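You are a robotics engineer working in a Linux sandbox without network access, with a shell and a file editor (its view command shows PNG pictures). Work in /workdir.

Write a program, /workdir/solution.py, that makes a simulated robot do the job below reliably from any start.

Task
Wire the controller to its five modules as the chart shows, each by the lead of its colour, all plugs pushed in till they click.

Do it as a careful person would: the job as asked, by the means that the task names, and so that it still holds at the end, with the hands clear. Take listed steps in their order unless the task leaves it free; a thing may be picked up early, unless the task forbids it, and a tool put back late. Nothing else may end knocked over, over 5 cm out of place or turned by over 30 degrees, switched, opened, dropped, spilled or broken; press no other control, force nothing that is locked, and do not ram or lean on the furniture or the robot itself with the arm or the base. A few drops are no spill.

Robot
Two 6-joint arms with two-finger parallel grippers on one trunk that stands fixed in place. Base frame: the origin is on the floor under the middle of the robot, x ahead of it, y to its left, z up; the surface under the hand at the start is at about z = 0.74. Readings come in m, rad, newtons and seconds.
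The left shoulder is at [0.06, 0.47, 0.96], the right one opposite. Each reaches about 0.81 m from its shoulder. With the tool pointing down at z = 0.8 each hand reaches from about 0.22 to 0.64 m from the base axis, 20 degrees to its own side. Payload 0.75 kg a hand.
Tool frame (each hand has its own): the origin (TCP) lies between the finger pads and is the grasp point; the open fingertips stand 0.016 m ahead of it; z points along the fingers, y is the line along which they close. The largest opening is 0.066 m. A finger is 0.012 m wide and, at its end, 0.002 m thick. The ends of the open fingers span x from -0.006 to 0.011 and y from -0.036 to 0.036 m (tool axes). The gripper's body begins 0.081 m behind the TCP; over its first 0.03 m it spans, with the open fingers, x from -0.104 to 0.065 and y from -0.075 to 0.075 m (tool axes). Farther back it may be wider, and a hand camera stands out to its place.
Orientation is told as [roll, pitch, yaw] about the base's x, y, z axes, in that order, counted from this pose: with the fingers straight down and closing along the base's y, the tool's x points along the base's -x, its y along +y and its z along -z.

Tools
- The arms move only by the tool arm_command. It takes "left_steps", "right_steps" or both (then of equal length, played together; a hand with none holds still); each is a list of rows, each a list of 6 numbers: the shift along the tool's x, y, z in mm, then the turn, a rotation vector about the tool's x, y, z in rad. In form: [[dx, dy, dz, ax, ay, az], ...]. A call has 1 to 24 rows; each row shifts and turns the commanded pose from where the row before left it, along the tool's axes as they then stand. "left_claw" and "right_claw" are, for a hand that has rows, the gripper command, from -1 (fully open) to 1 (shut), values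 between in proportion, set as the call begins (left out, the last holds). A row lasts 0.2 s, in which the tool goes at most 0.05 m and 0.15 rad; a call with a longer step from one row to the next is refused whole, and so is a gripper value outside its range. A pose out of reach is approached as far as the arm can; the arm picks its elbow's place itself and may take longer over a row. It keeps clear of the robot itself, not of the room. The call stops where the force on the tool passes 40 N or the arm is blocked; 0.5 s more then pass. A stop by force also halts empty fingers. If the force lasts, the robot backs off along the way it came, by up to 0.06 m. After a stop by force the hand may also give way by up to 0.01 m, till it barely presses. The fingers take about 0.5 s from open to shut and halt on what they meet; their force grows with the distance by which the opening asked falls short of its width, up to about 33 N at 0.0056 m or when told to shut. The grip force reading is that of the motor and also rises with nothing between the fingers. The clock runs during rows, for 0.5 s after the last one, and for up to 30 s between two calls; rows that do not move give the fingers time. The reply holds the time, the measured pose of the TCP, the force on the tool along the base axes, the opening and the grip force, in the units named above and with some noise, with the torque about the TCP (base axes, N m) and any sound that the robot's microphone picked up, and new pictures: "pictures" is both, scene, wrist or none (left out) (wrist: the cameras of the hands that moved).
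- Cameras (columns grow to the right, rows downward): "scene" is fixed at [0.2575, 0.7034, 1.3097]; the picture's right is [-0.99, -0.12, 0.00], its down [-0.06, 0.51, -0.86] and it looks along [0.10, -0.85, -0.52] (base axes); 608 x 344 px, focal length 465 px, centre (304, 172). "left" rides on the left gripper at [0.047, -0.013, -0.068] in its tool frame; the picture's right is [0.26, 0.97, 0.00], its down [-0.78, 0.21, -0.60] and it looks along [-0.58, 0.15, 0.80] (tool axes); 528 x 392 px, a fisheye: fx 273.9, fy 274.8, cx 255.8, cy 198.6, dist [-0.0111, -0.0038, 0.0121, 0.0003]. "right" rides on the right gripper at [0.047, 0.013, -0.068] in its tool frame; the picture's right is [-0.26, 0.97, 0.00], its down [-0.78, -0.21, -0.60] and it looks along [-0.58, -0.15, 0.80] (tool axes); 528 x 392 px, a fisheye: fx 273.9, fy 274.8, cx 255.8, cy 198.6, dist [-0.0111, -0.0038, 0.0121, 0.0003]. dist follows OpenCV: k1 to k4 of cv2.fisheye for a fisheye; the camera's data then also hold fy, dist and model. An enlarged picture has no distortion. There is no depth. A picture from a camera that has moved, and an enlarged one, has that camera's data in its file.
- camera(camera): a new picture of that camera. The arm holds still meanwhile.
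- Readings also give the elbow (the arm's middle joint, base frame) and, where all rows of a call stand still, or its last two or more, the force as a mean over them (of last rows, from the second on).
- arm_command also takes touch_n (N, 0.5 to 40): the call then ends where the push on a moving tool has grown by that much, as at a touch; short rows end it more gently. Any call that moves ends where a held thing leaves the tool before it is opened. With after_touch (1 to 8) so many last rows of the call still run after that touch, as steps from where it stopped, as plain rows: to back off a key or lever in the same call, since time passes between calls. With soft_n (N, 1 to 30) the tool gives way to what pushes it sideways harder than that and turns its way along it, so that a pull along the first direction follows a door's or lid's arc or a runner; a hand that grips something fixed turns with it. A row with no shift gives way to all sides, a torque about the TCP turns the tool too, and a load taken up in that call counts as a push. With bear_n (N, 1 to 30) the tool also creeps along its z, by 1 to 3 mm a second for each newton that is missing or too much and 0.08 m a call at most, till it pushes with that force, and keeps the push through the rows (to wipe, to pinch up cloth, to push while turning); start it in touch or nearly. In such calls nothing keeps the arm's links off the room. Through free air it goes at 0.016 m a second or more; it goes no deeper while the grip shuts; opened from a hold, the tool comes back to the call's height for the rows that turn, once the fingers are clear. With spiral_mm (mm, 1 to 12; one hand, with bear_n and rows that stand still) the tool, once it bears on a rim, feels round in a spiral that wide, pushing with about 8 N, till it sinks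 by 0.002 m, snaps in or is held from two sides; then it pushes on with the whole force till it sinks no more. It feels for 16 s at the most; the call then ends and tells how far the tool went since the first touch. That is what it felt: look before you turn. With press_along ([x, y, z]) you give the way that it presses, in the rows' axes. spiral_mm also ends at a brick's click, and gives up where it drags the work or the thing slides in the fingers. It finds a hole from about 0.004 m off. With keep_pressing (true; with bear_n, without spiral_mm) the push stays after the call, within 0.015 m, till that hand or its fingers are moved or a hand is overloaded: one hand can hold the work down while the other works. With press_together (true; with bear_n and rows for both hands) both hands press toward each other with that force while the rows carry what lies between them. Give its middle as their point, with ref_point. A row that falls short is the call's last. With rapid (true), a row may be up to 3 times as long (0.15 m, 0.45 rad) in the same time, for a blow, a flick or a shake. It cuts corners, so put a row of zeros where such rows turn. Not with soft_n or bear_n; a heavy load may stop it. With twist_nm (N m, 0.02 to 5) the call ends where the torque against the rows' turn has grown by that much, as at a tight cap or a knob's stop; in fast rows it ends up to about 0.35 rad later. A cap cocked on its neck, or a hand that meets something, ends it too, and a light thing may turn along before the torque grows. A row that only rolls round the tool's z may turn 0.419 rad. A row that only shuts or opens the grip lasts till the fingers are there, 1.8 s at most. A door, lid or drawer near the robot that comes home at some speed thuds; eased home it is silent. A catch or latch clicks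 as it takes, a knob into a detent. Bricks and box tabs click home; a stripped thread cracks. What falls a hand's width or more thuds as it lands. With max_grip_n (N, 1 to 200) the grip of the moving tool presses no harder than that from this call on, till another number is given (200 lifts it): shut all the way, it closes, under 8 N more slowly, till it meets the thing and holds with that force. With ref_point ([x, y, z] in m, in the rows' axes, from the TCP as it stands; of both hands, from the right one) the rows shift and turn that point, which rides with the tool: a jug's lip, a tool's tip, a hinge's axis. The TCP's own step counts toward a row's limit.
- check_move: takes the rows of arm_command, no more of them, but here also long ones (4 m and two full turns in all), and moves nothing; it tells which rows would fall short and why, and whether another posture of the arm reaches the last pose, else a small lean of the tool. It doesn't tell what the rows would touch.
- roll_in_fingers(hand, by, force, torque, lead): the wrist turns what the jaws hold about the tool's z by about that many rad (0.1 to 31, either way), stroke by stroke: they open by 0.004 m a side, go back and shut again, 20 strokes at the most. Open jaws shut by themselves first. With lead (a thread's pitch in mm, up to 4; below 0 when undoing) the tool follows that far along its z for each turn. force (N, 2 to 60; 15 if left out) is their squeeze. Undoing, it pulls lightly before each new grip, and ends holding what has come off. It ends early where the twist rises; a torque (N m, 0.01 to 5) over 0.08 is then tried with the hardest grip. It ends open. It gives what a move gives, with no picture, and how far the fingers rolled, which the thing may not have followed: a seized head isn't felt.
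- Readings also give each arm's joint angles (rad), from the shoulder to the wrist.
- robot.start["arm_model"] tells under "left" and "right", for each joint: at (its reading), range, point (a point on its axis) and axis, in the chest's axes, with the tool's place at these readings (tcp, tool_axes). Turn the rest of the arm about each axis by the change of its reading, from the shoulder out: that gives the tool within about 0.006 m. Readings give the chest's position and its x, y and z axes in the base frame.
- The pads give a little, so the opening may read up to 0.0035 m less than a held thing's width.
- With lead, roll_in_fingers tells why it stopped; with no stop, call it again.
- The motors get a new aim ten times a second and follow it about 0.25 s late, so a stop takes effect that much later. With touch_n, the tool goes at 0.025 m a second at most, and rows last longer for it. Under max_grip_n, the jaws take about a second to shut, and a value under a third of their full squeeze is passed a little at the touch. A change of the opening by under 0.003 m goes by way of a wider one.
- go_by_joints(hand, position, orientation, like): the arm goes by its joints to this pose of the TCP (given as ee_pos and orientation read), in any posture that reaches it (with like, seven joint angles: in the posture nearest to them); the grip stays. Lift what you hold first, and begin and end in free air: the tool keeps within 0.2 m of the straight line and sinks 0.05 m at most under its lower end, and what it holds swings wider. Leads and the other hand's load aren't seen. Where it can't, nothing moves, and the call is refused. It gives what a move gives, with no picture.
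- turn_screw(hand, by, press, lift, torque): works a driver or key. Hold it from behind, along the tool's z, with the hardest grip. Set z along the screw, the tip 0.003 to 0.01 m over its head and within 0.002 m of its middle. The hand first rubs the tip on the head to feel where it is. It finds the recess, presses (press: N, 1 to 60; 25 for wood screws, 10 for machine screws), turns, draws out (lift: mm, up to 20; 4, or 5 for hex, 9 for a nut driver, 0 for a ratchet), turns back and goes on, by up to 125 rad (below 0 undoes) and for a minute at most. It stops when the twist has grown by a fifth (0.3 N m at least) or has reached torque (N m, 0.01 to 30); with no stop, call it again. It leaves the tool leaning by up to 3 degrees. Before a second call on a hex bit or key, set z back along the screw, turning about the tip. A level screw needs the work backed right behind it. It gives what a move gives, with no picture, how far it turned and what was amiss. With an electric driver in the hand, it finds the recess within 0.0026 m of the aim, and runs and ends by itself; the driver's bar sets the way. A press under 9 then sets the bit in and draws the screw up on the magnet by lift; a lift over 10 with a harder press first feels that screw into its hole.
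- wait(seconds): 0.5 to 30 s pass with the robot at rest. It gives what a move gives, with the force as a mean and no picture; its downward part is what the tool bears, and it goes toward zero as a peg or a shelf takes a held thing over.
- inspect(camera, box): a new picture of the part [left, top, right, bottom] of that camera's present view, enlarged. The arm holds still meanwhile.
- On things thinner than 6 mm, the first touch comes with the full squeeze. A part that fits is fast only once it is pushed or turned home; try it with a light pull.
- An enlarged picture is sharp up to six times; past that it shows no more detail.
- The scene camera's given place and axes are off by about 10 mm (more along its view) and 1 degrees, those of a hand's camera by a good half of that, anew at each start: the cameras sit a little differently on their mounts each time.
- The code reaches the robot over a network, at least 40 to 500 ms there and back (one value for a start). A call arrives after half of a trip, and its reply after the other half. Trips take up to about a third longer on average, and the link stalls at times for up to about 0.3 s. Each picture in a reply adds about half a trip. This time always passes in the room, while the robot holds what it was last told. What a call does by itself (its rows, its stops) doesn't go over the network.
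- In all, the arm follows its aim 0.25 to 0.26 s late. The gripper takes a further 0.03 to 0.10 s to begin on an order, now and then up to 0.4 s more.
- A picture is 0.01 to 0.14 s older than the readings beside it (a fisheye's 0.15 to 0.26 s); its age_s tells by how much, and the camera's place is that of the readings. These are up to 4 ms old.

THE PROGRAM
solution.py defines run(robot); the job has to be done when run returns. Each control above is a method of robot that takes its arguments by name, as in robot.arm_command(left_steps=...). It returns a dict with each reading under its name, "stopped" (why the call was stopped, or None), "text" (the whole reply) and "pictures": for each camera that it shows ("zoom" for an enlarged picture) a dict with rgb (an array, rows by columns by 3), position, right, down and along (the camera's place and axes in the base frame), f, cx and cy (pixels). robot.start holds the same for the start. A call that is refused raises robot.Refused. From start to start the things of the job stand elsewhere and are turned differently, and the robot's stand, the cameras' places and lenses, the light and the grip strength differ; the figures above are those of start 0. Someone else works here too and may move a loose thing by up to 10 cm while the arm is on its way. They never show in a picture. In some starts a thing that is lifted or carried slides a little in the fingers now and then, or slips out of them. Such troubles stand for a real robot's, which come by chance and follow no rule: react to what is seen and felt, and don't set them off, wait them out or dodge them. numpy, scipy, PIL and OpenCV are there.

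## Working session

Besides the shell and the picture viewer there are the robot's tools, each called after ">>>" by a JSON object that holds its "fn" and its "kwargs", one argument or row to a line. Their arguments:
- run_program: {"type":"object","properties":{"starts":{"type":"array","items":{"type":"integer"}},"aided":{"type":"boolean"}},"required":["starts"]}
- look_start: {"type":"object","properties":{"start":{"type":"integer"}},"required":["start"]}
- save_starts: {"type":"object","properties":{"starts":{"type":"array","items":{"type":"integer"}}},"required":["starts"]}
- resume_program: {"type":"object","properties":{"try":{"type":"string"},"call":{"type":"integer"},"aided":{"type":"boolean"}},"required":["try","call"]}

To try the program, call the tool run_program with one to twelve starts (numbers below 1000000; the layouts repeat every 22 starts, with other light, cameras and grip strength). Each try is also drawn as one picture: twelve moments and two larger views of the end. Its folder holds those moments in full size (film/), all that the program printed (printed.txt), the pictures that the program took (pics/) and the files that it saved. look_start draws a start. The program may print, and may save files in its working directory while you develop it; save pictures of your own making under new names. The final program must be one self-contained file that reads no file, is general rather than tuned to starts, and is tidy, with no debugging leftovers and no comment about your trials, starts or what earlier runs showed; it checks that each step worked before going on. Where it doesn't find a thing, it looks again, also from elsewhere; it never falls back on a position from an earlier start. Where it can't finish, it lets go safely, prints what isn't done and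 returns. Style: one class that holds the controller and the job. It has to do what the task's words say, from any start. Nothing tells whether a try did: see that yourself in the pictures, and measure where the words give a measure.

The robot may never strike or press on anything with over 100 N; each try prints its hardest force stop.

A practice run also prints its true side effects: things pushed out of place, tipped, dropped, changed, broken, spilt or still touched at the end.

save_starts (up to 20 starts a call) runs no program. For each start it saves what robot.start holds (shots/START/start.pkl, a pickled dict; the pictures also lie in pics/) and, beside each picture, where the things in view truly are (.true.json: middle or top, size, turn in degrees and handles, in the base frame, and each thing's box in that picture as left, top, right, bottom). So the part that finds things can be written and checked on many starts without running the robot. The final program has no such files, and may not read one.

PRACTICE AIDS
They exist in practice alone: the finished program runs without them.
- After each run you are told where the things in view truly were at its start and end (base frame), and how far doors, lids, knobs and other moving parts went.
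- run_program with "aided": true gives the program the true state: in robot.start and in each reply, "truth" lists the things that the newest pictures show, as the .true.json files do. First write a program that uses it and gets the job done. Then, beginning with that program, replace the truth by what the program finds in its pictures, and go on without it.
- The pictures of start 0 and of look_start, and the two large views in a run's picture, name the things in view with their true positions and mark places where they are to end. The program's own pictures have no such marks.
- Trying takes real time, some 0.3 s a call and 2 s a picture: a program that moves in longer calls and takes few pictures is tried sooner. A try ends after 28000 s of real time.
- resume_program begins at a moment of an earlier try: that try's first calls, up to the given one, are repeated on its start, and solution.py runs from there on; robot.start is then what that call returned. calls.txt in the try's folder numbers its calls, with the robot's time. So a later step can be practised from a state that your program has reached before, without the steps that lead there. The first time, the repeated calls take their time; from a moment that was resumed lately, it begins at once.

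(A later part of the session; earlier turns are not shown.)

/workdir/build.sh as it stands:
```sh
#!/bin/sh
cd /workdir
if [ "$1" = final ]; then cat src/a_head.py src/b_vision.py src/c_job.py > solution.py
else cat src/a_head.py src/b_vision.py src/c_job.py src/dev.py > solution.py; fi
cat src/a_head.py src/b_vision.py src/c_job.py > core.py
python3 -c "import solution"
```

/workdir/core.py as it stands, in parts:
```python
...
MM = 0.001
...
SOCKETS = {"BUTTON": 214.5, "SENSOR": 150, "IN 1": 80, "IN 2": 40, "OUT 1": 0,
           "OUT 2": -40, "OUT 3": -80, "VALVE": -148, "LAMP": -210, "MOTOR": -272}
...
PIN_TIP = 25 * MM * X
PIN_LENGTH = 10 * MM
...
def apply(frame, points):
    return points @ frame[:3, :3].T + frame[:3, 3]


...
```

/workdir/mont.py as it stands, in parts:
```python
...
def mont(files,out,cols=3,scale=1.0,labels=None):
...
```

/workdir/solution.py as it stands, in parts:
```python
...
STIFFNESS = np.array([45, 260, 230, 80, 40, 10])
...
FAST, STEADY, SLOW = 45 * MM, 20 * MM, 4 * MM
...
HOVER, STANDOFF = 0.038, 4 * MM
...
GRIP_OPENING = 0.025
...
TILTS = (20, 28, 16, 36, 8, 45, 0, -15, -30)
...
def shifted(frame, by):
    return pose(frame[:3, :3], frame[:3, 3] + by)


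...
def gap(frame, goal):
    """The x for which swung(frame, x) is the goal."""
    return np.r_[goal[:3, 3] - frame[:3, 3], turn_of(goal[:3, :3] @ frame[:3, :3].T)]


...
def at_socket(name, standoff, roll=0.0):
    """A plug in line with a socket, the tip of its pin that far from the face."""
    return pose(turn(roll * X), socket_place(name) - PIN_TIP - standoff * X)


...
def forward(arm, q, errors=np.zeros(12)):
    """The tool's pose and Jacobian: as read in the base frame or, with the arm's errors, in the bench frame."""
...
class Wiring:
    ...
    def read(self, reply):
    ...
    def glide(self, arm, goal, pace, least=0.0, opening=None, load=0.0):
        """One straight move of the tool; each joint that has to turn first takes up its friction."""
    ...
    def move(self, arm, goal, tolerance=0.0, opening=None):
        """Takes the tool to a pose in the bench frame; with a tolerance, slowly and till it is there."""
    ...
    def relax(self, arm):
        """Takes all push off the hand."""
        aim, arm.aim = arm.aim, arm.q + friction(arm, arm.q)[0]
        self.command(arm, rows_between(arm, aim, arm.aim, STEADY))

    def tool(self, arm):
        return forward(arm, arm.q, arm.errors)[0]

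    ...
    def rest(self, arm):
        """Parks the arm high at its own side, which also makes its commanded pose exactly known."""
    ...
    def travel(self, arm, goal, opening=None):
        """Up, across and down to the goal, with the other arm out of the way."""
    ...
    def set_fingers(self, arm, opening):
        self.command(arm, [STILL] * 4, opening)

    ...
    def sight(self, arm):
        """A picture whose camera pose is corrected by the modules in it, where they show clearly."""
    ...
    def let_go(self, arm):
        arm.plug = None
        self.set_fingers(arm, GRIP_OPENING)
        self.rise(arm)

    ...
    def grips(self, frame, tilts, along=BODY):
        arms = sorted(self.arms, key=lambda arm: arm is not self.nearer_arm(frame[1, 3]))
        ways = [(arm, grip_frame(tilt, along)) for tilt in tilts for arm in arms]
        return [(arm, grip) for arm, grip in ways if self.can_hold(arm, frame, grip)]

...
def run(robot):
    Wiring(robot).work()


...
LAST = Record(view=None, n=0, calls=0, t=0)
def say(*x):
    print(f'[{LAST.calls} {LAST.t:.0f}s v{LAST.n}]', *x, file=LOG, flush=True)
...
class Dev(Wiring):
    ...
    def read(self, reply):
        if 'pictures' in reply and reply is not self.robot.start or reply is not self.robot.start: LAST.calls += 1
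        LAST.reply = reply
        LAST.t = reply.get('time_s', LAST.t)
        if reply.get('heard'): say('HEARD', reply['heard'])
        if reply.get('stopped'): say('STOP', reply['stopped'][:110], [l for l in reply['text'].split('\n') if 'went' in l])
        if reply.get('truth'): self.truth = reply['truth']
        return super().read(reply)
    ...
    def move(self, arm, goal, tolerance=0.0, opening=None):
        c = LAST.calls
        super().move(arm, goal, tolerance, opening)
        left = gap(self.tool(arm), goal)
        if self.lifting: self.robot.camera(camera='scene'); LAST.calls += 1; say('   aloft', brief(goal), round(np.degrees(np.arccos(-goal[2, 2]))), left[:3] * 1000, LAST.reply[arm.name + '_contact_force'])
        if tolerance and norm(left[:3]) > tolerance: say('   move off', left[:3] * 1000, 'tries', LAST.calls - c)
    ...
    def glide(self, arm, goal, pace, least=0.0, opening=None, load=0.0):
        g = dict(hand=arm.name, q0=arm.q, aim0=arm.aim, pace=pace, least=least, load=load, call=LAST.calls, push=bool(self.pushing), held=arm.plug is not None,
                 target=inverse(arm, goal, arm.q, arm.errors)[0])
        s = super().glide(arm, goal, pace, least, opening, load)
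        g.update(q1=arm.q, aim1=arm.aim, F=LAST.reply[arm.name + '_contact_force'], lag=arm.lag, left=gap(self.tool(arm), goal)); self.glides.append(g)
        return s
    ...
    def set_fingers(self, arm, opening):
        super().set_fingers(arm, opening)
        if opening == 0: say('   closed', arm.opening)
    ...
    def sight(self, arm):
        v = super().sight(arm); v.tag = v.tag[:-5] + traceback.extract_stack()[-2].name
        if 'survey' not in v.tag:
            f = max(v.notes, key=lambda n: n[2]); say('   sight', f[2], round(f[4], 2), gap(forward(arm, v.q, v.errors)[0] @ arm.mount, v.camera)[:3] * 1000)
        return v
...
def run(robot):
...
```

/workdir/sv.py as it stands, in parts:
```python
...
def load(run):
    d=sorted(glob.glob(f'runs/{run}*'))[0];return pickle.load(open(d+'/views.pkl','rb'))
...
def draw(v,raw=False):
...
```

View /workdir/runs/024_start72/film.png

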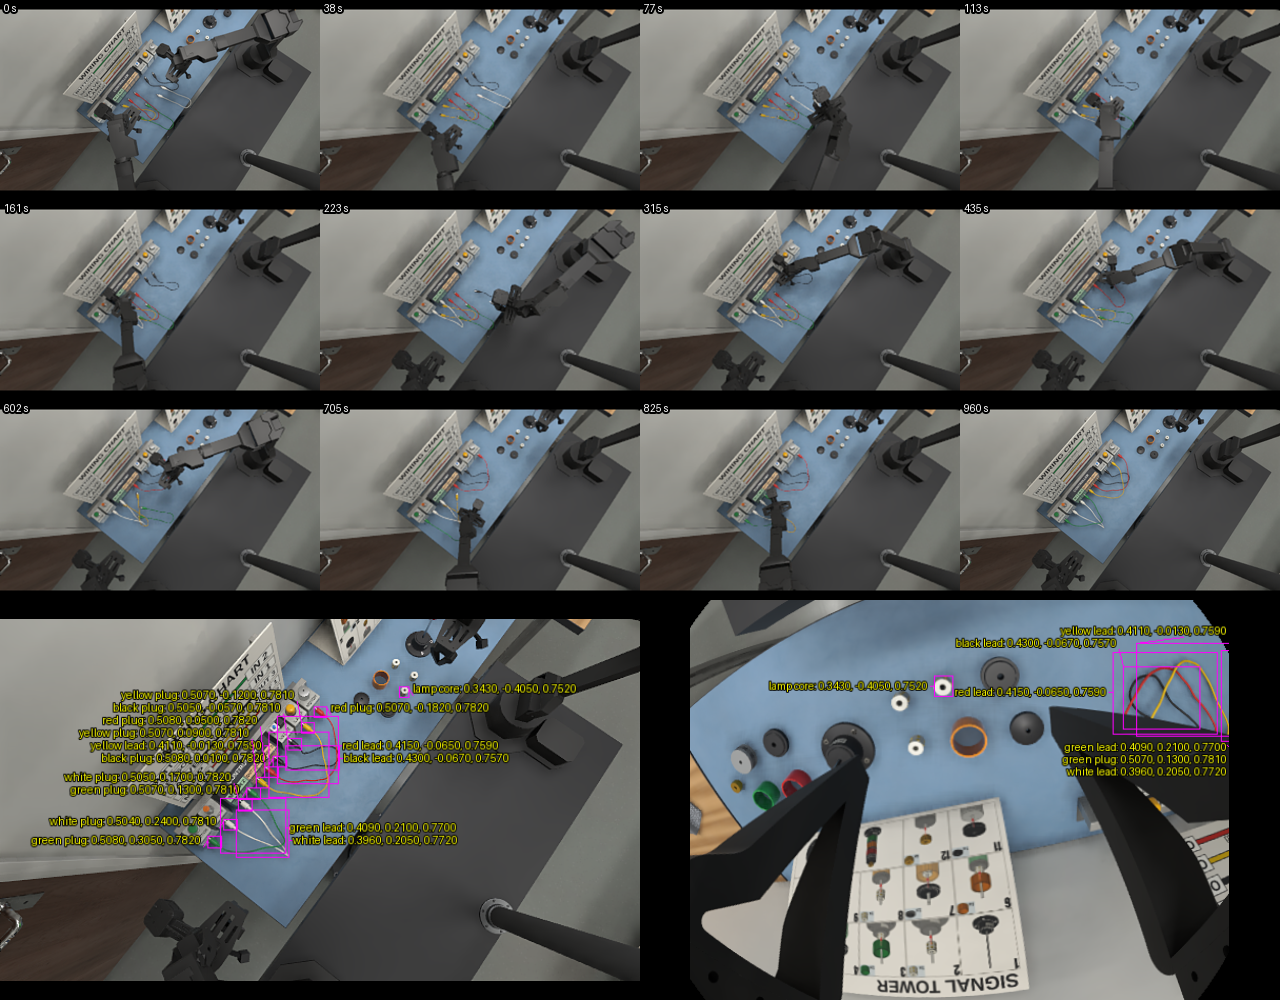

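```bash
cd /workdir; cat > t34.py <<'E'
import pickle,glob,sys,numpy as np
from core import *
names=sorted(SOCKETS,key=SOCKETS.get)
print(' '*6,*[f'{n[:6]:>9}' for n in names])
for f in sorted(glob.glob(f'runs/{sys.argv[1]}_*/views.pkl')):
    V=[v for v in pickle.load(open(f,'rb'))[0] if 'check_sockets' in v.tag and v.dist is None][-5:];R={}
    for v in V:
        P=[n for n in v.notes if n[0]=='plug']
        for k in range(0,len(P),3):
            n=max(P[k:k+3],key=lambda n:n[2]);name=min(names,key=lambda m:abs(SOCKETS[m]*MM-n[1][1,3]))
            R[name]=f'{-apply(n[1],PIN_TIP-PIN_LENGTH*X)[0]*1000:5.1f}/{n[2]:3d}'
    print(f'{f[14:-10]:>6}',*[R.get(n,'    -    ') for n in names])
E
python3 t34.py 024; python3 sv.py 024_start72 137-146 5 0.6
```

```text
           MOTOR      LAMP     VALVE     OUT 3     OUT 2     OUT 1      IN 2      IN 1    SENSOR    BUTTON
    66  -2.5/ 41  -1.7/ 45  -2.1/ 42  -0.8/ 36  -0.1/ 37  -1.4/ 45  -0.4/ 43  -1.3/ 44  -4.3/ 36  -1.9/ 44
    69  -2.0/ 43  -1.6/ 45  -0.9/ 43  -1.3/ 37   0.8/ 45  -0.6/ 43   1.3/ 44  -0.7/ 45  -1.0/ 44  -0.3/ 45
    70  -3.2/ 41  -2.3/ 45  -0.9/ 43  -1.4/ 38   1.0/ 45  -0.3/ 45  -0.2/ 44   0.9/ 45  -4.3/ 39  -2.5/ 44
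    72  -3.0/ 44  -2.8/ 44   0.5/ 41  -2.3/ 40  -2.1/ 41  -1.3/ 43  -2.5/ 40  -0.9/ 37   0.5/ 38  -1.9/ 45
    76  -2.5/ 42  -2.6/ 45  -1.1/ 43   1.2/ 33   0.6/ 47   0.8/ 43   0.6/ 44  -2.1/ 45  -3.8/ 43  -2.2/ 45
    79  -3.0/ 45  -3.8/ 45  -0.6/ 42  -1.7/ 36   1.0/ 44   0.3/ 45   1.0/ 45   0.8/ 45  -2.2/ 37  -1.2/ 45
    81  -2.5/ 43  -2.3/ 45  -1.3/ 34  -1.7/ 34   0.5/ 44   1.1/ 45   0.0/ 44   1.5/ 45  -1.4/ 42  -0.5/ 44
    82  -2.3/ 32  -1.8/ 44  -0.1/ 41  -2.3/ 37  -0.9/ 43  -1.2/ 45   0.6/ 46  -0.7/ 45   0.9/ 42   1.0/ 45
    83  -1.9/ 44  -1.0/ 45  -1.2/ 43  -0.6/ 35   0.7/ 44  -0.8/ 44  -1.3/ 45   0.3/ 45  -2.7/ 42  -2.8/ 45
    85  -3.6/ 43  -3.7/ 42  -1.3/ 41  -1.9/ 36  -0.3/ 41  -0.8/ 44  -1.2/ 34   0.3/ 44  -1.4/ 43  -1.7/ 43
    87  -2.8/ 44  -2.0/ 45  -0.8/ 41  -0.7/ 33  -0.1/ 45   0.3/ 45  -0.2/ 44  -1.4/ 45  -0.7/ 42  -1.0/ 45
```

View /workdir/tmp/m.png

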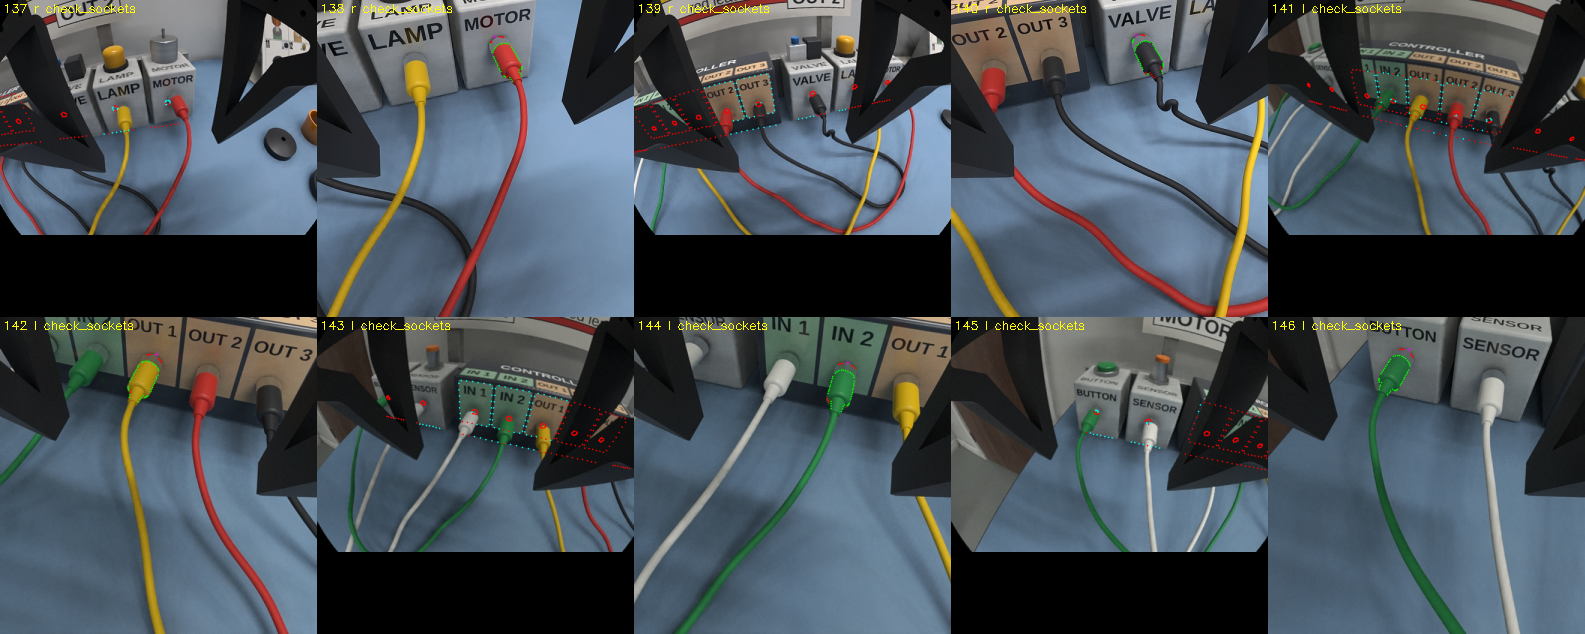

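```bash
cd /workdir; cat > mkr.py <<'E'
# python3 mkr.py run expfile : dev build that resumes with the arms of an earlier run
import pickle,subprocess,sys,base64
arms=pickle.load(open(f'runs/{sys.argv[1]}/views.pkl','rb'))[1]
for a in arms: a.plug=None
subprocess.run('sh build.sh',shell=True)
open('solution.py','a').write('''
import base64
class Resumed(Dev):
    def __init__(self, robot):
        arms = pickle.loads(base64.b64decode(%r))
        global make_arm
        make_arm = lambda name, model, chest: next(a for a in arms if a.name == name)
        robot.start.setdefault('arm_model', dict(left=0, right=0)); robot.start.setdefault('chest position', [0, 0, 0.96])
        if 'left_ee_pos' not in robot.start: robot.start.update(robot.wait(seconds=0.5))
        super().__init__(robot)
        for a in arms: a.resting = False
    def plugs(self, camera='scene'):
        r = self.robot.camera(camera=camera); T = r['truth']['things'] if isinstance(r['truth'], dict) else r['truth']
        return ' '.join(f"{t['name'][0]}{t['centre'][1]*1000:.0f}:{(0.508-t['centre'][0])*1000:.1f}" for t in T if 'plug' in t['name'] and t['centre'][2] > 0.77)
''' % base64.b64encode(pickle.dumps(arms)) + open(sys.argv[2]).read() + '\nDev = Exp\n')
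E
cat > e6.py <<'E'
class Exp(Resumed):
    def grip_seated(self, name, colour):
        frame = at_socket(name, -PIN_LENGTH + 2 * MM); arm, grip = self.grips(frame, TILTS)[0]
        self.travel(arm, shifted(frame, HOVER * Z) @ inv(grip), opening=GRIP_OPENING); self.sight(arm)
        self.move(arm, shifted(frame, 13 * MM * Z) @ inv(grip), 2 * MM)
        self.move(arm, frame @ inv(grip), 1.5 * MM)
        say('before', self.plugs(arm.name))
        self.set_fingers(arm, 0); say('gripped', self.plugs(arm.name))
        return arm, grip
    def work(self):
        for arm in self.arms: self.rest(arm)
        say(self.plugs())
        for name, colour, signs in (('SENSOR', 'white', (1, -1)), ('IN 1', 'white', (-1,)), ('BUTTON', 'green', (-1, 1))):
            arm, grip = self.grip_seated(name, colour)
            for sign in signs:
                base = self.tool(arm); tip = apply(grip, PIN_TIP)
                y = forward(arm, arm.q)[1].T @ np.r_[X, np.cross(base[:3, :3] @ tip, X)] / STIFFNESS * [0.6, 1, 1, 1, 1, 1]
                for force in (1, 2, 4, 6, 8, 10, 13, 16):
                    self.glide(arm, shifted(self.tool(arm), sign * 1 * MM * X), SLOW, load=sign * force * y)
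                    say(name, sign * force, gap(base, self.tool(arm))[:3] * 1000, LAST.reply[arm.name + '_contact_force'], self.plugs(arm.name))
                    if gap(base, self.tool(arm))[0] < -(0.0025 if name == 'BUTTON' else 0.012): break
                self.relax(arm); say('relaxed', self.plugs(arm.name))
            self.let_go(arm)
E
python3 mkr.py 024_start72 e6.py; tail -3 runs/024_start72/calls.txt
```

```text
561 956.1 s inspect
562 958.3 s arm_command
563 960.1 s go_by_joints
```

>>> {"fn": "resume_program", "kwargs": {
  "try": "024_start72",
  "call": 563,
  "aided": true
}}

```text
start 72: the program ran to its end; ended at 1066 s after 101 calls; force stops 0; side effects: none; picture: runs/025_start72/film.png
truly, at the start (base frame, m): green lead middle [0.267, 0.116, 0.744]; green plug middle [0.371, 0.176, 0.748], turned -73.0 degrees; green plug middle [0.381, 0.094, 0.748], turned -83.0 degrees; white lead middle [0.258, -0.046, 0.743]; white plug middle [0.36, 0.006, 0.747], turned -77.0 degrees; white plug middle [0.373, -0.046, 0.747], turned -77.0 degrees; black lead middle [0.375, -0.068, 0.743]; black plug middle [0.484, -0.024, 0.747], turned -111.0 degrees; black plug middle [0.465, -0.074, 0.747], turned -111.0 degrees; yellow lead middle [0.376, 0.156, 0.744]; yellow plug middle [0.463, 0.231, 0.747], turned -64.0 degrees; yellow plug middle [0.489, 0.181, 0.747], turned -64.0 degrees; red lead middle [0.366, 0.112, 0.744]; red plug middle [0.481, 0.135, 0.748], turned -91.0 degrees; red plug middle [0.475, 0.082, 0.747], turned -88.0 degrees; top cover middle [0.433, -0.305, 0.747], turned -90.0 degrees
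truly, at the end (base frame, m): green lead middle [0.407, 0.213, 0.764]; green plug middle [0.507, 0.13, 0.781], turned 91.0 degrees; green plug middle [0.507, 0.305, 0.781], turned -91.0 degrees; white lead middle [0.39, 0.202, 0.744]; white plug middle [0.496, 0.159, 0.748], turned 81.0 degrees; white plug middle [0.499, 0.246, 0.748], turned 128.0 degrees; black lead middle [0.43, -0.067, 0.757]; black plug middle [0.508, 0.01, 0.782], turned -89.0 degrees; black plug middle [0.505, -0.057, 0.781], turned -91.0 degrees; yellow lead middle [0.411, -0.013, 0.759]; yellow plug middle [0.507, 0.09, 0.781], turned -90.0 degrees; yellow plug middle [0.507, -0.12, 0.781], turned -89.0 degrees; red lead middle [0.415, -0.065, 0.759]; red plug middle [0.508, 0.05, 0.782], turned -90.0 degrees; red plug middle [0.507, -0.182, 0.782], turned -90.0 degrees; lamp core middle [0.343, -0.405, 0.752], turned -90.0 degrees
seated 0 {'snap': 1, 'pop': 3} setbacks 0 128s
```

```bash
cd /workdir; cut -c1-150 runs/025_start72/log.txt | grep -v "sight\|move off"
```

```text
[2 962s v0] g130:1.0 g305:0.0 w170:3.0 w240:4.0 b10:0.0 b-57:3.0 y90:1.0 y-120:1.0 r50:0.0 r-182:1.0
[4 965s v1]    learn left False 72 0.52 [-0.7 -2.3  3. ] [1.3 0.8 0.4]
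[6 970s v1] before g130:1.0 g305:0.0 w170:3.0 w240:4.0 b10:0.0 b-57:3.0 y90:1.0 y-120:1.0 r50:0.0 r-182:1.0
[7 972s v1]    closed 0.0137
[7 972s v1] gripped g130:1.0 g305:0.0 w170:3.0 w240:4.0 b10:0.0 b-57:3.0 y90:1.0 y-120:1.0 r50:0.0 r-182:1.0
[8 974s v1] SENSOR 1 [ 0.1 -0.  -0. ] [-6.4, 2.8, 2.6] g130:1.0 g305:0.0 w170:3.0 w240:4.0 b10:0.0 b-57:3.0 y90:1.0 y-120:1.0 r50:0.0 r-182:1.0
[9 976s v1] SENSOR 2 [ 0.2 -0.   0.1] [-10.0, 3.8, 3.3] g130:1.0 g305:0.0 w170:3.0 w240:4.0 b10:0.0 b-57:3.0 y90:1.0 y-120:1.0 r50:0.0 r-182:1.0
[10 978s v1] SENSOR 4 [ 0.3  0.1 -0. ] [-10.4, 2.4, 4.7] g130:1.0 g305:0.0 w170:3.0 w240:4.0 b10:0.0 b-57:3.0 y90:1.0 y-120:1.0 r50:0.0 r-182:1.0
[11 980s v1] SENSOR 6 [ 1.8  0.1 -0. ] [-12.9, 2.6, 3.9] g130:1.0 g305:0.0 w170:3.0 w240:2.0 b10:0.0 b-57:3.0 y90:1.0 y-120:1.0 r50:0.0 r-182:1.0
[12 982s v1] SENSOR 8 [3.6 0.2 0.1] [-15.1, 3.3, 3.2] g130:1.0 g305:0.0 w170:3.0 w240:1.0 b10:0.0 b-57:3.0 y90:1.0 y-120:1.0 r50:0.0 r-182:1.0
[13 984s v1] SENSOR 10 [ 3.8  0.2 -0. ] [-18.6, 3.4, 6.1] g130:1.0 g305:0.0 w170:3.0 w240:0.0 b10:0.0 b-57:3.0 y90:1.0 y-120:1.0 r50:0.0 r-182:1.0
[14 986s v1] SENSOR 13 [ 4.   0.3 -0.2] [-23.8, 4.9, 6.0] g130:1.0 g305:0.0 w170:3.0 w240:0.0 b10:0.0 b-57:3.0 y90:1.0 y-120:1.0 r50:0.0 r-182:1.0
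[15 987s v1] SENSOR 16 [ 4.1  0.3 -0.4] [-24.0, 3.7, 7.9] g130:1.0 g305:0.0 w170:3.0 w240:0.0 b10:0.0 b-57:3.0 y90:1.0 y-120:1.0 r50:0.0 r-182:1.0
[16 989s v1] relaxed g130:1.0 g305:0.0 w170:3.0 w240:1.0 b10:0.0 b-57:3.0 y90:1.0 y-120:1.0 r50:0.0 r-182:1.0
[17 991s v1] SENSOR -1 [-0.2  0.   0. ] [10.9, -4.6, -7.0] g130:1.0 g305:0.0 w170:3.0 w240:1.0 b10:0.0 b-57:3.0 y90:1.0 y-120:1.0 r50:0.0 r-182:1.0
[18 992s v1] SENSOR -2 [-0.4  0.   0. ] [13.5, -4.3, -7.3] g130:1.0 g305:0.0 w170:3.0 w240:1.0 b10:0.0 b-57:3.0 y90:1.0 y-120:1.0 r50:0.0 r-182:1.0
[19 994s v1] SENSOR -4 [-1.8 -0.1  0.1] [12.8, -3.6, -7.2] g130:1.0 g305:0.0 w170:3.0 w240:2.0 b10:0.0 b-57:3.0 y90:1.0 y-120:1.0 r50:0.0 r-182:1.0
[20 996s v1] HEARD pop
[20 996s v1] SENSOR -6 [-14.3  -4.   -1. ] [2.5, -0.4, -2.5] g130:1.0 g305:0.0 w170:3.0 w235:16.0 b10:0.0 b-57:3.0 y90:1.0 y-120:1.0 r50:0.0 r-182:1.0
[21 998s v1] relaxed g130:1.0 g305:0.0 w170:3.0 w235:16.0 b10:0.0 b-57:3.0 y90:1.0 y-120:1.0 r50:0.0 r-182:1.0
[25 1003s v2]    learn left False 47 0.23 [ 0.1 -2.5 -4.2] [ 0.9 -9.7  1.3]
[27 1008s v2] before g130:1.0 g305:0.0 w170:3.0 b10:0.0 b-57:3.0 y90:1.0 y-120:1.0 r50:0.0 r-182:1.0
[28 1010s v2]    closed 0.0137
[28 1010s v2] gripped g130:1.0 g305:0.0 w170:2.0 b10:0.0 b-57:3.0 y90:1.0 y-120:1.0 r50:0.0 r-182:1.0
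[29 1012s v2] IN 1 -1 [-0.3  0.1 -0.1] [6.0, -2.0, -3.4] g130:1.0 g305:0.0 w170:3.0 b10:0.0 b-57:3.0 y90:1.0 y-120:1.0 r50:0.0 r-182:1.0
[30 1014s v2] IN 1 -2 [-0.4  0.2  0.1] [7.5, -3.2, -6.4] g130:1.0 g305:0.0 w170:3.0 b10:0.0 b-57:3.0 y90:1.0 y-120:1.0 r50:0.0 r-182:1.0
[31 1016s v2] IN 1 -4 [-0.5  0.2  0. ] [10.7, -3.5, -5.9] g130:1.0 g305:0.0 w170:3.0 b10:0.0 b-57:3.0 y90:1.0 y-120:1.0 r50:0.0 r-182:1.0
[32 1018s v2] IN 1 -6 [-1.1  0.   0.3] [14.0, -4.8, -4.5] g130:1.0 g305:0.0 w170:3.0 b10:0.0 b-57:3.0 y90:1.0 y-120:1.0 r50:0.0 r-182:1.0
[33 1020s v2] HEARD pop
[33 1020s v2] IN 1 -8 [-18.1  -9.8  -1.8] [2.7, -3.2, -2.0] g130:1.0 g305:0.0 w160:21.0 b10:0.0 b-57:3.0 y90:1.0 y-120:1.0 r50:0.0 r-182:1.0
[34 1021s v2] relaxed g130:1.0 g305:0.0 w160:21.0 b10:0.0 b-57:3.0 y90:1.0 y-120:1.0 r50:0.0 r-182:1.0
[38 1027s v3]    learn left False 58 0.77 [ 0.1 -0.2 -1.5] [ 0.3  0.1 -0.2]
[41 1033s v3] before g130:1.0 g305:0.0 b10:0.0 b-57:3.0 y90:1.0 y-120:1.0 r50:0.0 r-182:1.0
[42 1035s v3]    closed 0.0133
[42 1035s v3] gripped g130:1.0 g305:1.0 b10:0.0 b-57:3.0 y90:1.0 y-120:1.0 r50:0.0 r-182:1.0
[43 1037s v3] BUTTON -1 [-0.1 -0.   0.1] [6.5, -2.5, -4.2] g130:1.0 g305:1.0 b10:0.0 b-57:3.0 y90:1.0 y-120:1.0 r50:0.0 r-182:1.0
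[44 1039s v3] BUTTON -2 [-0.2 -0.   0.1] [7.5, -1.8, -4.6] g130:1.0 g305:1.0 b10:0.0 b-57:3.0 y90:1.0 y-120:1.0 r50:0.0 r-182:1.0
[45 1041s v3] BUTTON -4 [-0.3  0.3  0.2] [11.7, -2.5, -4.8] g130:1.0 g305:1.0 b10:0.0 b-57:3.0 y90:1.0 y-120:1.0 r50:0.0 r-182:1.0
[46 1042s v3] BUTTON -6 [-1.7  0.5  0.1] [13.9, -2.5, -5.3] g130:1.0 g305:2.0 b10:0.0 b-57:3.0 y90:1.0 y-120:1.0 r50:0.0 r-182:1.0
[47 1044s v3] HEARD pop
[47 1044s v3] BUTTON -8 [-13.5  -1.6  -1.6] [2.2, -0.8, -1.3] g130:1.0 g303:15.0 b10:0.0 b-57:3.0 y90:1.0 y-120:1.0 r50:0.0 r-182:1.0
[48 1046s v3] relaxed g130:1.0 g304:14.0 b10:0.0 b-57:3.0 y90:1.0 y-120:1.0 r50:0.0 r-182:1.0
[49 1048s v3] BUTTON 1 [ 2.8 -0.   0.8] [-4.4, 1.4, 2.7] g130:1.0 g304:12.0 b10:0.0 b-57:3.0 y90:1.0 y-120:1.0 r50:0.0 r-182:1.0
[50 1049s v3] BUTTON 2 [ 5.3 -0.   0.6] [-6.0, 1.6, 1.6] g130:1.0 g304:9.0 b10:0.0 b-57:3.0 y90:1.0 y-120:1.0 r50:0.0 r-182:1.0
[51 1051s v3] BUTTON 4 [ 5.8 -0.1  0.6] [-12.3, 3.6, 3.7] g130:1.0 g304:9.0 b10:0.0 b-57:3.0 y90:1.0 y-120:1.0 r50:0.0 r-182:1.0
[52 1053s v3] BUTTON 6 [ 6.1 -0.1  0.6] [-14.5, 3.0, 5.3] g130:1.0 g304:9.0 b10:0.0 b-57:3.0 y90:1.0 y-120:1.0 r50:0.0 r-182:1.0
[53 1055s v3] BUTTON 8 [6.3 0.  0.5] [-16.2, 1.7, 6.4] g130:1.0 g304:9.0 b10:0.0 b-57:3.0 y90:1.0 y-120:1.0 r50:0.0 r-182:1.0
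[54 1057s v3] BUTTON 10 [6.4 0.  0.4] [-20.2, 3.2, 6.2] g130:1.0 g304:9.0 b10:0.0 b-57:3.0 y90:1.0 y-120:1.0 r50:0.0 r-182:1.0
[55 1059s v3] HEARD snap
[55 1059s v3] BUTTON 13 [12.9  1.5  0.7] [-15.3, 2.4, -0.7] g130:1.0 g305:2.0 b10:0.0 b-57:3.0 y90:1.0 y-120:1.0 r50:0.0 r-182:1.0
[56 1061s v3] BUTTON 16 [14.6  1.2  0.3] [-31.3, 4.0, 8.5] g130:1.0 g305:1.0 b10:0.0 b-57:3.0 y90:1.0 y-120:1.0 r50:0.0 r-182:1.0
[57 1063s v3] relaxed g130:1.0 g305:1.0 b10:0.0 b-57:3.0 y90:1.0 y-120:1.0 r50:0.0 r-182:1.0
[59 1066s v3] END [] {'snap': 1, 'pop': 3} 128s real, 2s cpu
```

```bash
cd /workdir; cat > lg2.sh <<'E'
#!/bin/sh
# only steps with trouble
cut -c1-200 runs/$1/log.txt | grep -E "HANDLE|CHECK|SETBACK|HEARD (pop|thud)|LIFT|INSERT|PULL| lay |  pick|closed|PRESS|in hand failed| push " | sed -E 's/^\[[0-9]+ [0-9]+s (v[0-9]+)\] +/\1 /; s/ +/ /g; s/stopped in row [0-9]+ \((left|right) hand\)//; s/; the commanded.*//; s/,[78] yaw /;/g; s/closed 0.013[0-9]*//' | awk '/ push /{printf "."; next} /HANDLE|CHECK|PRESS/{printf "\n%s", $0; next} {if ($2!="SETBACK" && $2!="HEARD") $1=""; printf " %s", substr($0,1,64)}' | sed -E 's/HANDLE //; s/ +/ /g' | if [ -z "$2" ]; then grep -E "SETBACK|HEARD|CHECK.*(\{|\()'|PULL|unplug|\.{12}"; else cat; fi; echo
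E
chmod +x lg2.sh; for s in 66 70 79 81 82 83 85; do echo "== $s"; ./lg2.sh 024_start$s; done
```

```text
== 66
v75 red (-137,-66;-32) 1 s 0 pick right 20 INSERT MOTOR 0 v84 SETBACK something holds the plug back lay (-130,-270;0) v84 HEARD pop, pop
v94 CHECK lost {'OUT 3', 'VALVE'} strays []
v128 yellow (-63,73;-12) 2 s 0 pick left 20 LIFT (-150,-70;0) v131 HEARD pop, pop INSERT OUT1 -12 in hand failed [30, 30, 30, 30, 15, 21] 0.0136 v133 SETBACK a cable has caught on the plug lay (-130,-10;0)
v143 CHECK lost {'IN 1', 'SENSOR'} strays []

== 70
v115 yellow (-124,-111;-161) 1 s 0 pick right 16 v118 SETBACK the plug is out of reach
v122 yellow (-101,-132;-151) 1 s 1 pick right 16 v123 SETBACK the plug is out of reach
v127 yellow (-102,-130;-141) 1 s 2 PULL v128 SETBACK the plug is out of reach
v132 yellow (-101,-131;-144) 1 s 3 pick right 16 v133 SETBACK the plug is out of reach
v147 CHECK lost set() strays [('yellow', np.float64(0.6))]
v147 unplug yellow (-16,-0,40 yaw 0) pick left 20 v148 HEARD pop lay (-120,0;0)
v163 yellow (-104,3;-52) 2 s 0 pick left 20 LIFT (-180,-70;0) INSERT OUT1 0....... v170 SETBACK : the arm was blocked lay (-140,-10;0)

== 79
v48 white (-152,38;-42) 1 s 0 pick left 20 in hand failed [10, 10, 10, 7, 10, 12] 0.0135 v51 SETBACK the plug does not sit in the fingers as it should lay (-170,60;-30)
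v95 red (-108,-84;-30) 1 s 0 pick right 20 closed 0.0123 in hand failed [17, 10, 19, 12, 10, 7] 0.0123 v98 SETBACK the plug does not sit in the fingers as it should lay (-100,-50;-15)

== 81
v80 red (-162,-148;-17) 1 s 0 pick right 20 closed 0.0 v82 SETBACK the fingers did not close on the plug alone

== 82
v81 red (-134,-183;-9) 1 s 0 pick right 20 closed 0.0 v83 SETBACK the fingers did not close on the plug alone

== 83
v51 white (-283,66;-121) 1 s 0 pick left 20 INSERT IN1 0.. v58 SETBACK : the held thing left the tool
v62 white (-149,150;111) 1 s 1 pick left 28 v64 SETBACK the plug is not where it was seen
v68 white (-159,152;-149) 1 s 2 PULL v69 SETBACK the plug is not where it was seen
v73 white (-138,147;110) 1 s 3 pick left 20 v74 SETBACK the plug is out of reach
v88 CHECK lost set() strays [('white', np.float64(7.2)), ('white', np.float64(-2.7))]
v88 unplug white (-22,79,39 yaw 0) pick left 20 lay (-90,100;0)
v100 CHECK lost set() strays [('white', np.float64(-2.5))]
v100 unplug white (-13,151,40 yaw 0) pick left 20 v101 SETBACK : the held thing left the tool
v111 CHECK lost set() strays [('white', np.float64(-0.1))]
v111 unplug white (-15,151,40 yaw -1) pick left 28 v112 HEARD pop in hand failed [16, 13, 16, 12, 10, 15] 0.0136 v113 SETBACK the plug does not sit in the fingers as it should lay (-80,130;0)
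v178 yellow (-100,-53;-19) 1 s 0 pick right 20 closed 0.0107 v180 SETBACK the fingers did not close on the plug alone
v194 white (-87,98;-2) 2 s 2 PULL closed 0.0

== 85
v17 white (-199,-33;30) 2 s 0 pick left 20 LIFT (-210,50;0) INSERT SENSOR 0 in hand failed [17, 17, 17, 13, 11, 15] 0.0134 v22 SETBACK the plug does not sit in the fingers as it should lay (-90,190;0)
v90 yellow (-36,138;-0) 2 s 0 pick left 20 v91 HEARD pop in hand failed [19, 8, 17, 17, 10, 18] 0.0134 v93 SETBACK a cable has caught on the plug lay (-90,160;0)
v103 CHECK lost {'SENSOR'} strays []
v107 white (-63,167;69) 1 s 0 pick left 20 v109 SETBACK the plug is not where it was seen
v113 white (-65,168;69) 1 s 1 pick left 28 v115 SETBACK the plug is not where it was seen
v119 white (-72,164,6 yaw 58) 1 s 2 PULL v120 SETBACK the plug is not where it was seen
v124 white (-66,171;70) 1 s 3 pick left 20 in hand failed [0, 2, 3, 2, 4, 1] 0.0134 v129 SETBACK the plug does not sit in the fingers as it should lay (-120,220;30)
v143 CHECK lost set() strays [('white', np.float64(-0.5))]
v143 unplug white (-14,80,40 yaw -0) pick left 20 v144 HEARD pop lay (-90,-10;-15)
v179 yellow (-40,87;-11) 2 s 1 pick left 20 LIFT (-130,-20;0) v182 HEARD pop, thud v182 SETBACK : the force on the tool passed its limit at 40 N (t
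v192 CHECK lost {'IN 1'} strays []
v226 yellow (-85,152;-7) 2 s 2 PULL closed 0.0
v231 yellow (-95,128;13) 2 s 3 pick left 28 LIFT (-180,-20;0) INSERT OUT1 -24 in hand failed [6, 7, 5, 5, 7, 8] 0.0125 v237 SETBACK the plug does not sit in the fingers as it should lay (-130,0;0)
v241 yellow (-71,-78;12) 2 s 4 pick right 16 LIFT (-150,30;0) v244 HEARD pop v244 HEARD pop INSERT LAMP 0.........
v257 CHECK lost {'OUT 3', 'SENSOR', 'VALVE'} strays [('white', np.float64(8.1))]
v257 unplug white (-23,150,40 yaw 0) pick left 20 v258 HEARD pop lay (-110,120;0)
```

```bash
cd /workdir; cat > mv.py <<'E'
# python3 mv.py 024_start81:81,82 024_start82:82,83 [cols] [scale]
import sys,mont,numpy as np
from sv import *
ims,tags=[],[];rest=[a for a in sys.argv[1:] if ':' not in a]
for a in sys.argv[1:]:
    if ':' not in a: continue
    run,ns=a.split(':');V=pickle.load(open(f'runs/{run}/views.pkl','rb'))[0]
    for t in ns.split(','):
        b=t.split('-')
        for n in range(int(b[0]),int(b[-1])+1): ims.append(np.ascontiguousarray(draw(V[n-1])[::-1,::-1]));tags.append(run[9:]+' '+V[n-1].tag)
mont.mont(ims,'tmp/m.png',int(rest[0]) if rest else 5,float(rest[1]) if rest[1:] else 0.55,tags)
E
python3 mv.py 024_start81:81,82 024_start82:82,83 024_start72:62,63 024_start83:179,180 024_start79:96-98,49-51 024_start85:22 5 0.56; grep -A8 "v80\] HANDLE" runs/024_start81/log.txt | cut -c1-120;  grep -A8 "v81\] HANDLE" runs/024_start82/log.txt | cut -c1-120
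```

```text
[306 496s v80] HANDLE red (-162,-148,7 yaw -17) 1 s 0
[306 496s v80]   pick right 20
[309 499s v81]    approach (-163,-148,8 yaw -15) 13 52
[311 502s v82]    approach (-163,-148,8 yaw -15) 0 2
[315 508s v82]    move off [-1.9 -1.4 -1.7] tries 4
[316 509s v82]    closed 0.0
[316 509s v82] SETBACK the fingers did not close on the plug alone
[328 526s v86]    learn left False 28 0.7 [-0.7 -9.5 -2.7] [ 0.4 -0.4  0.3]
[328 526s v86] SURVEY r(-188,-170,7 yaw -92)0.98 y(-142,229,7 yaw 10)0.96 y(-137,175,9 yaw 10)0.78
[309 565s v81] HANDLE red (-134,-183,7 yaw -9) 1 s 0
[309 565s v81]   pick right 20
[312 569s v82]    approach (-134,-182,8 yaw -10) 13 51
[315 574s v83]    approach (-134,-182,8 yaw -10) 0 6
[319 580s v83]    move off [-1.8 -0.5 -2.8] tries 4
[320 582s v83]    closed 0.0
[320 582s v83] SETBACK the fingers did not close on the plug alone
[330 599s v86]    learn left False 127 0.76 [ -3.2 -12.5   0.2] [ 1.3 -0.3  1.6]
[332 602s v87]    learn left False 28 0.7 [ 0.7 15.3 -2.6] [-2.  -0.4 -2.6]
```

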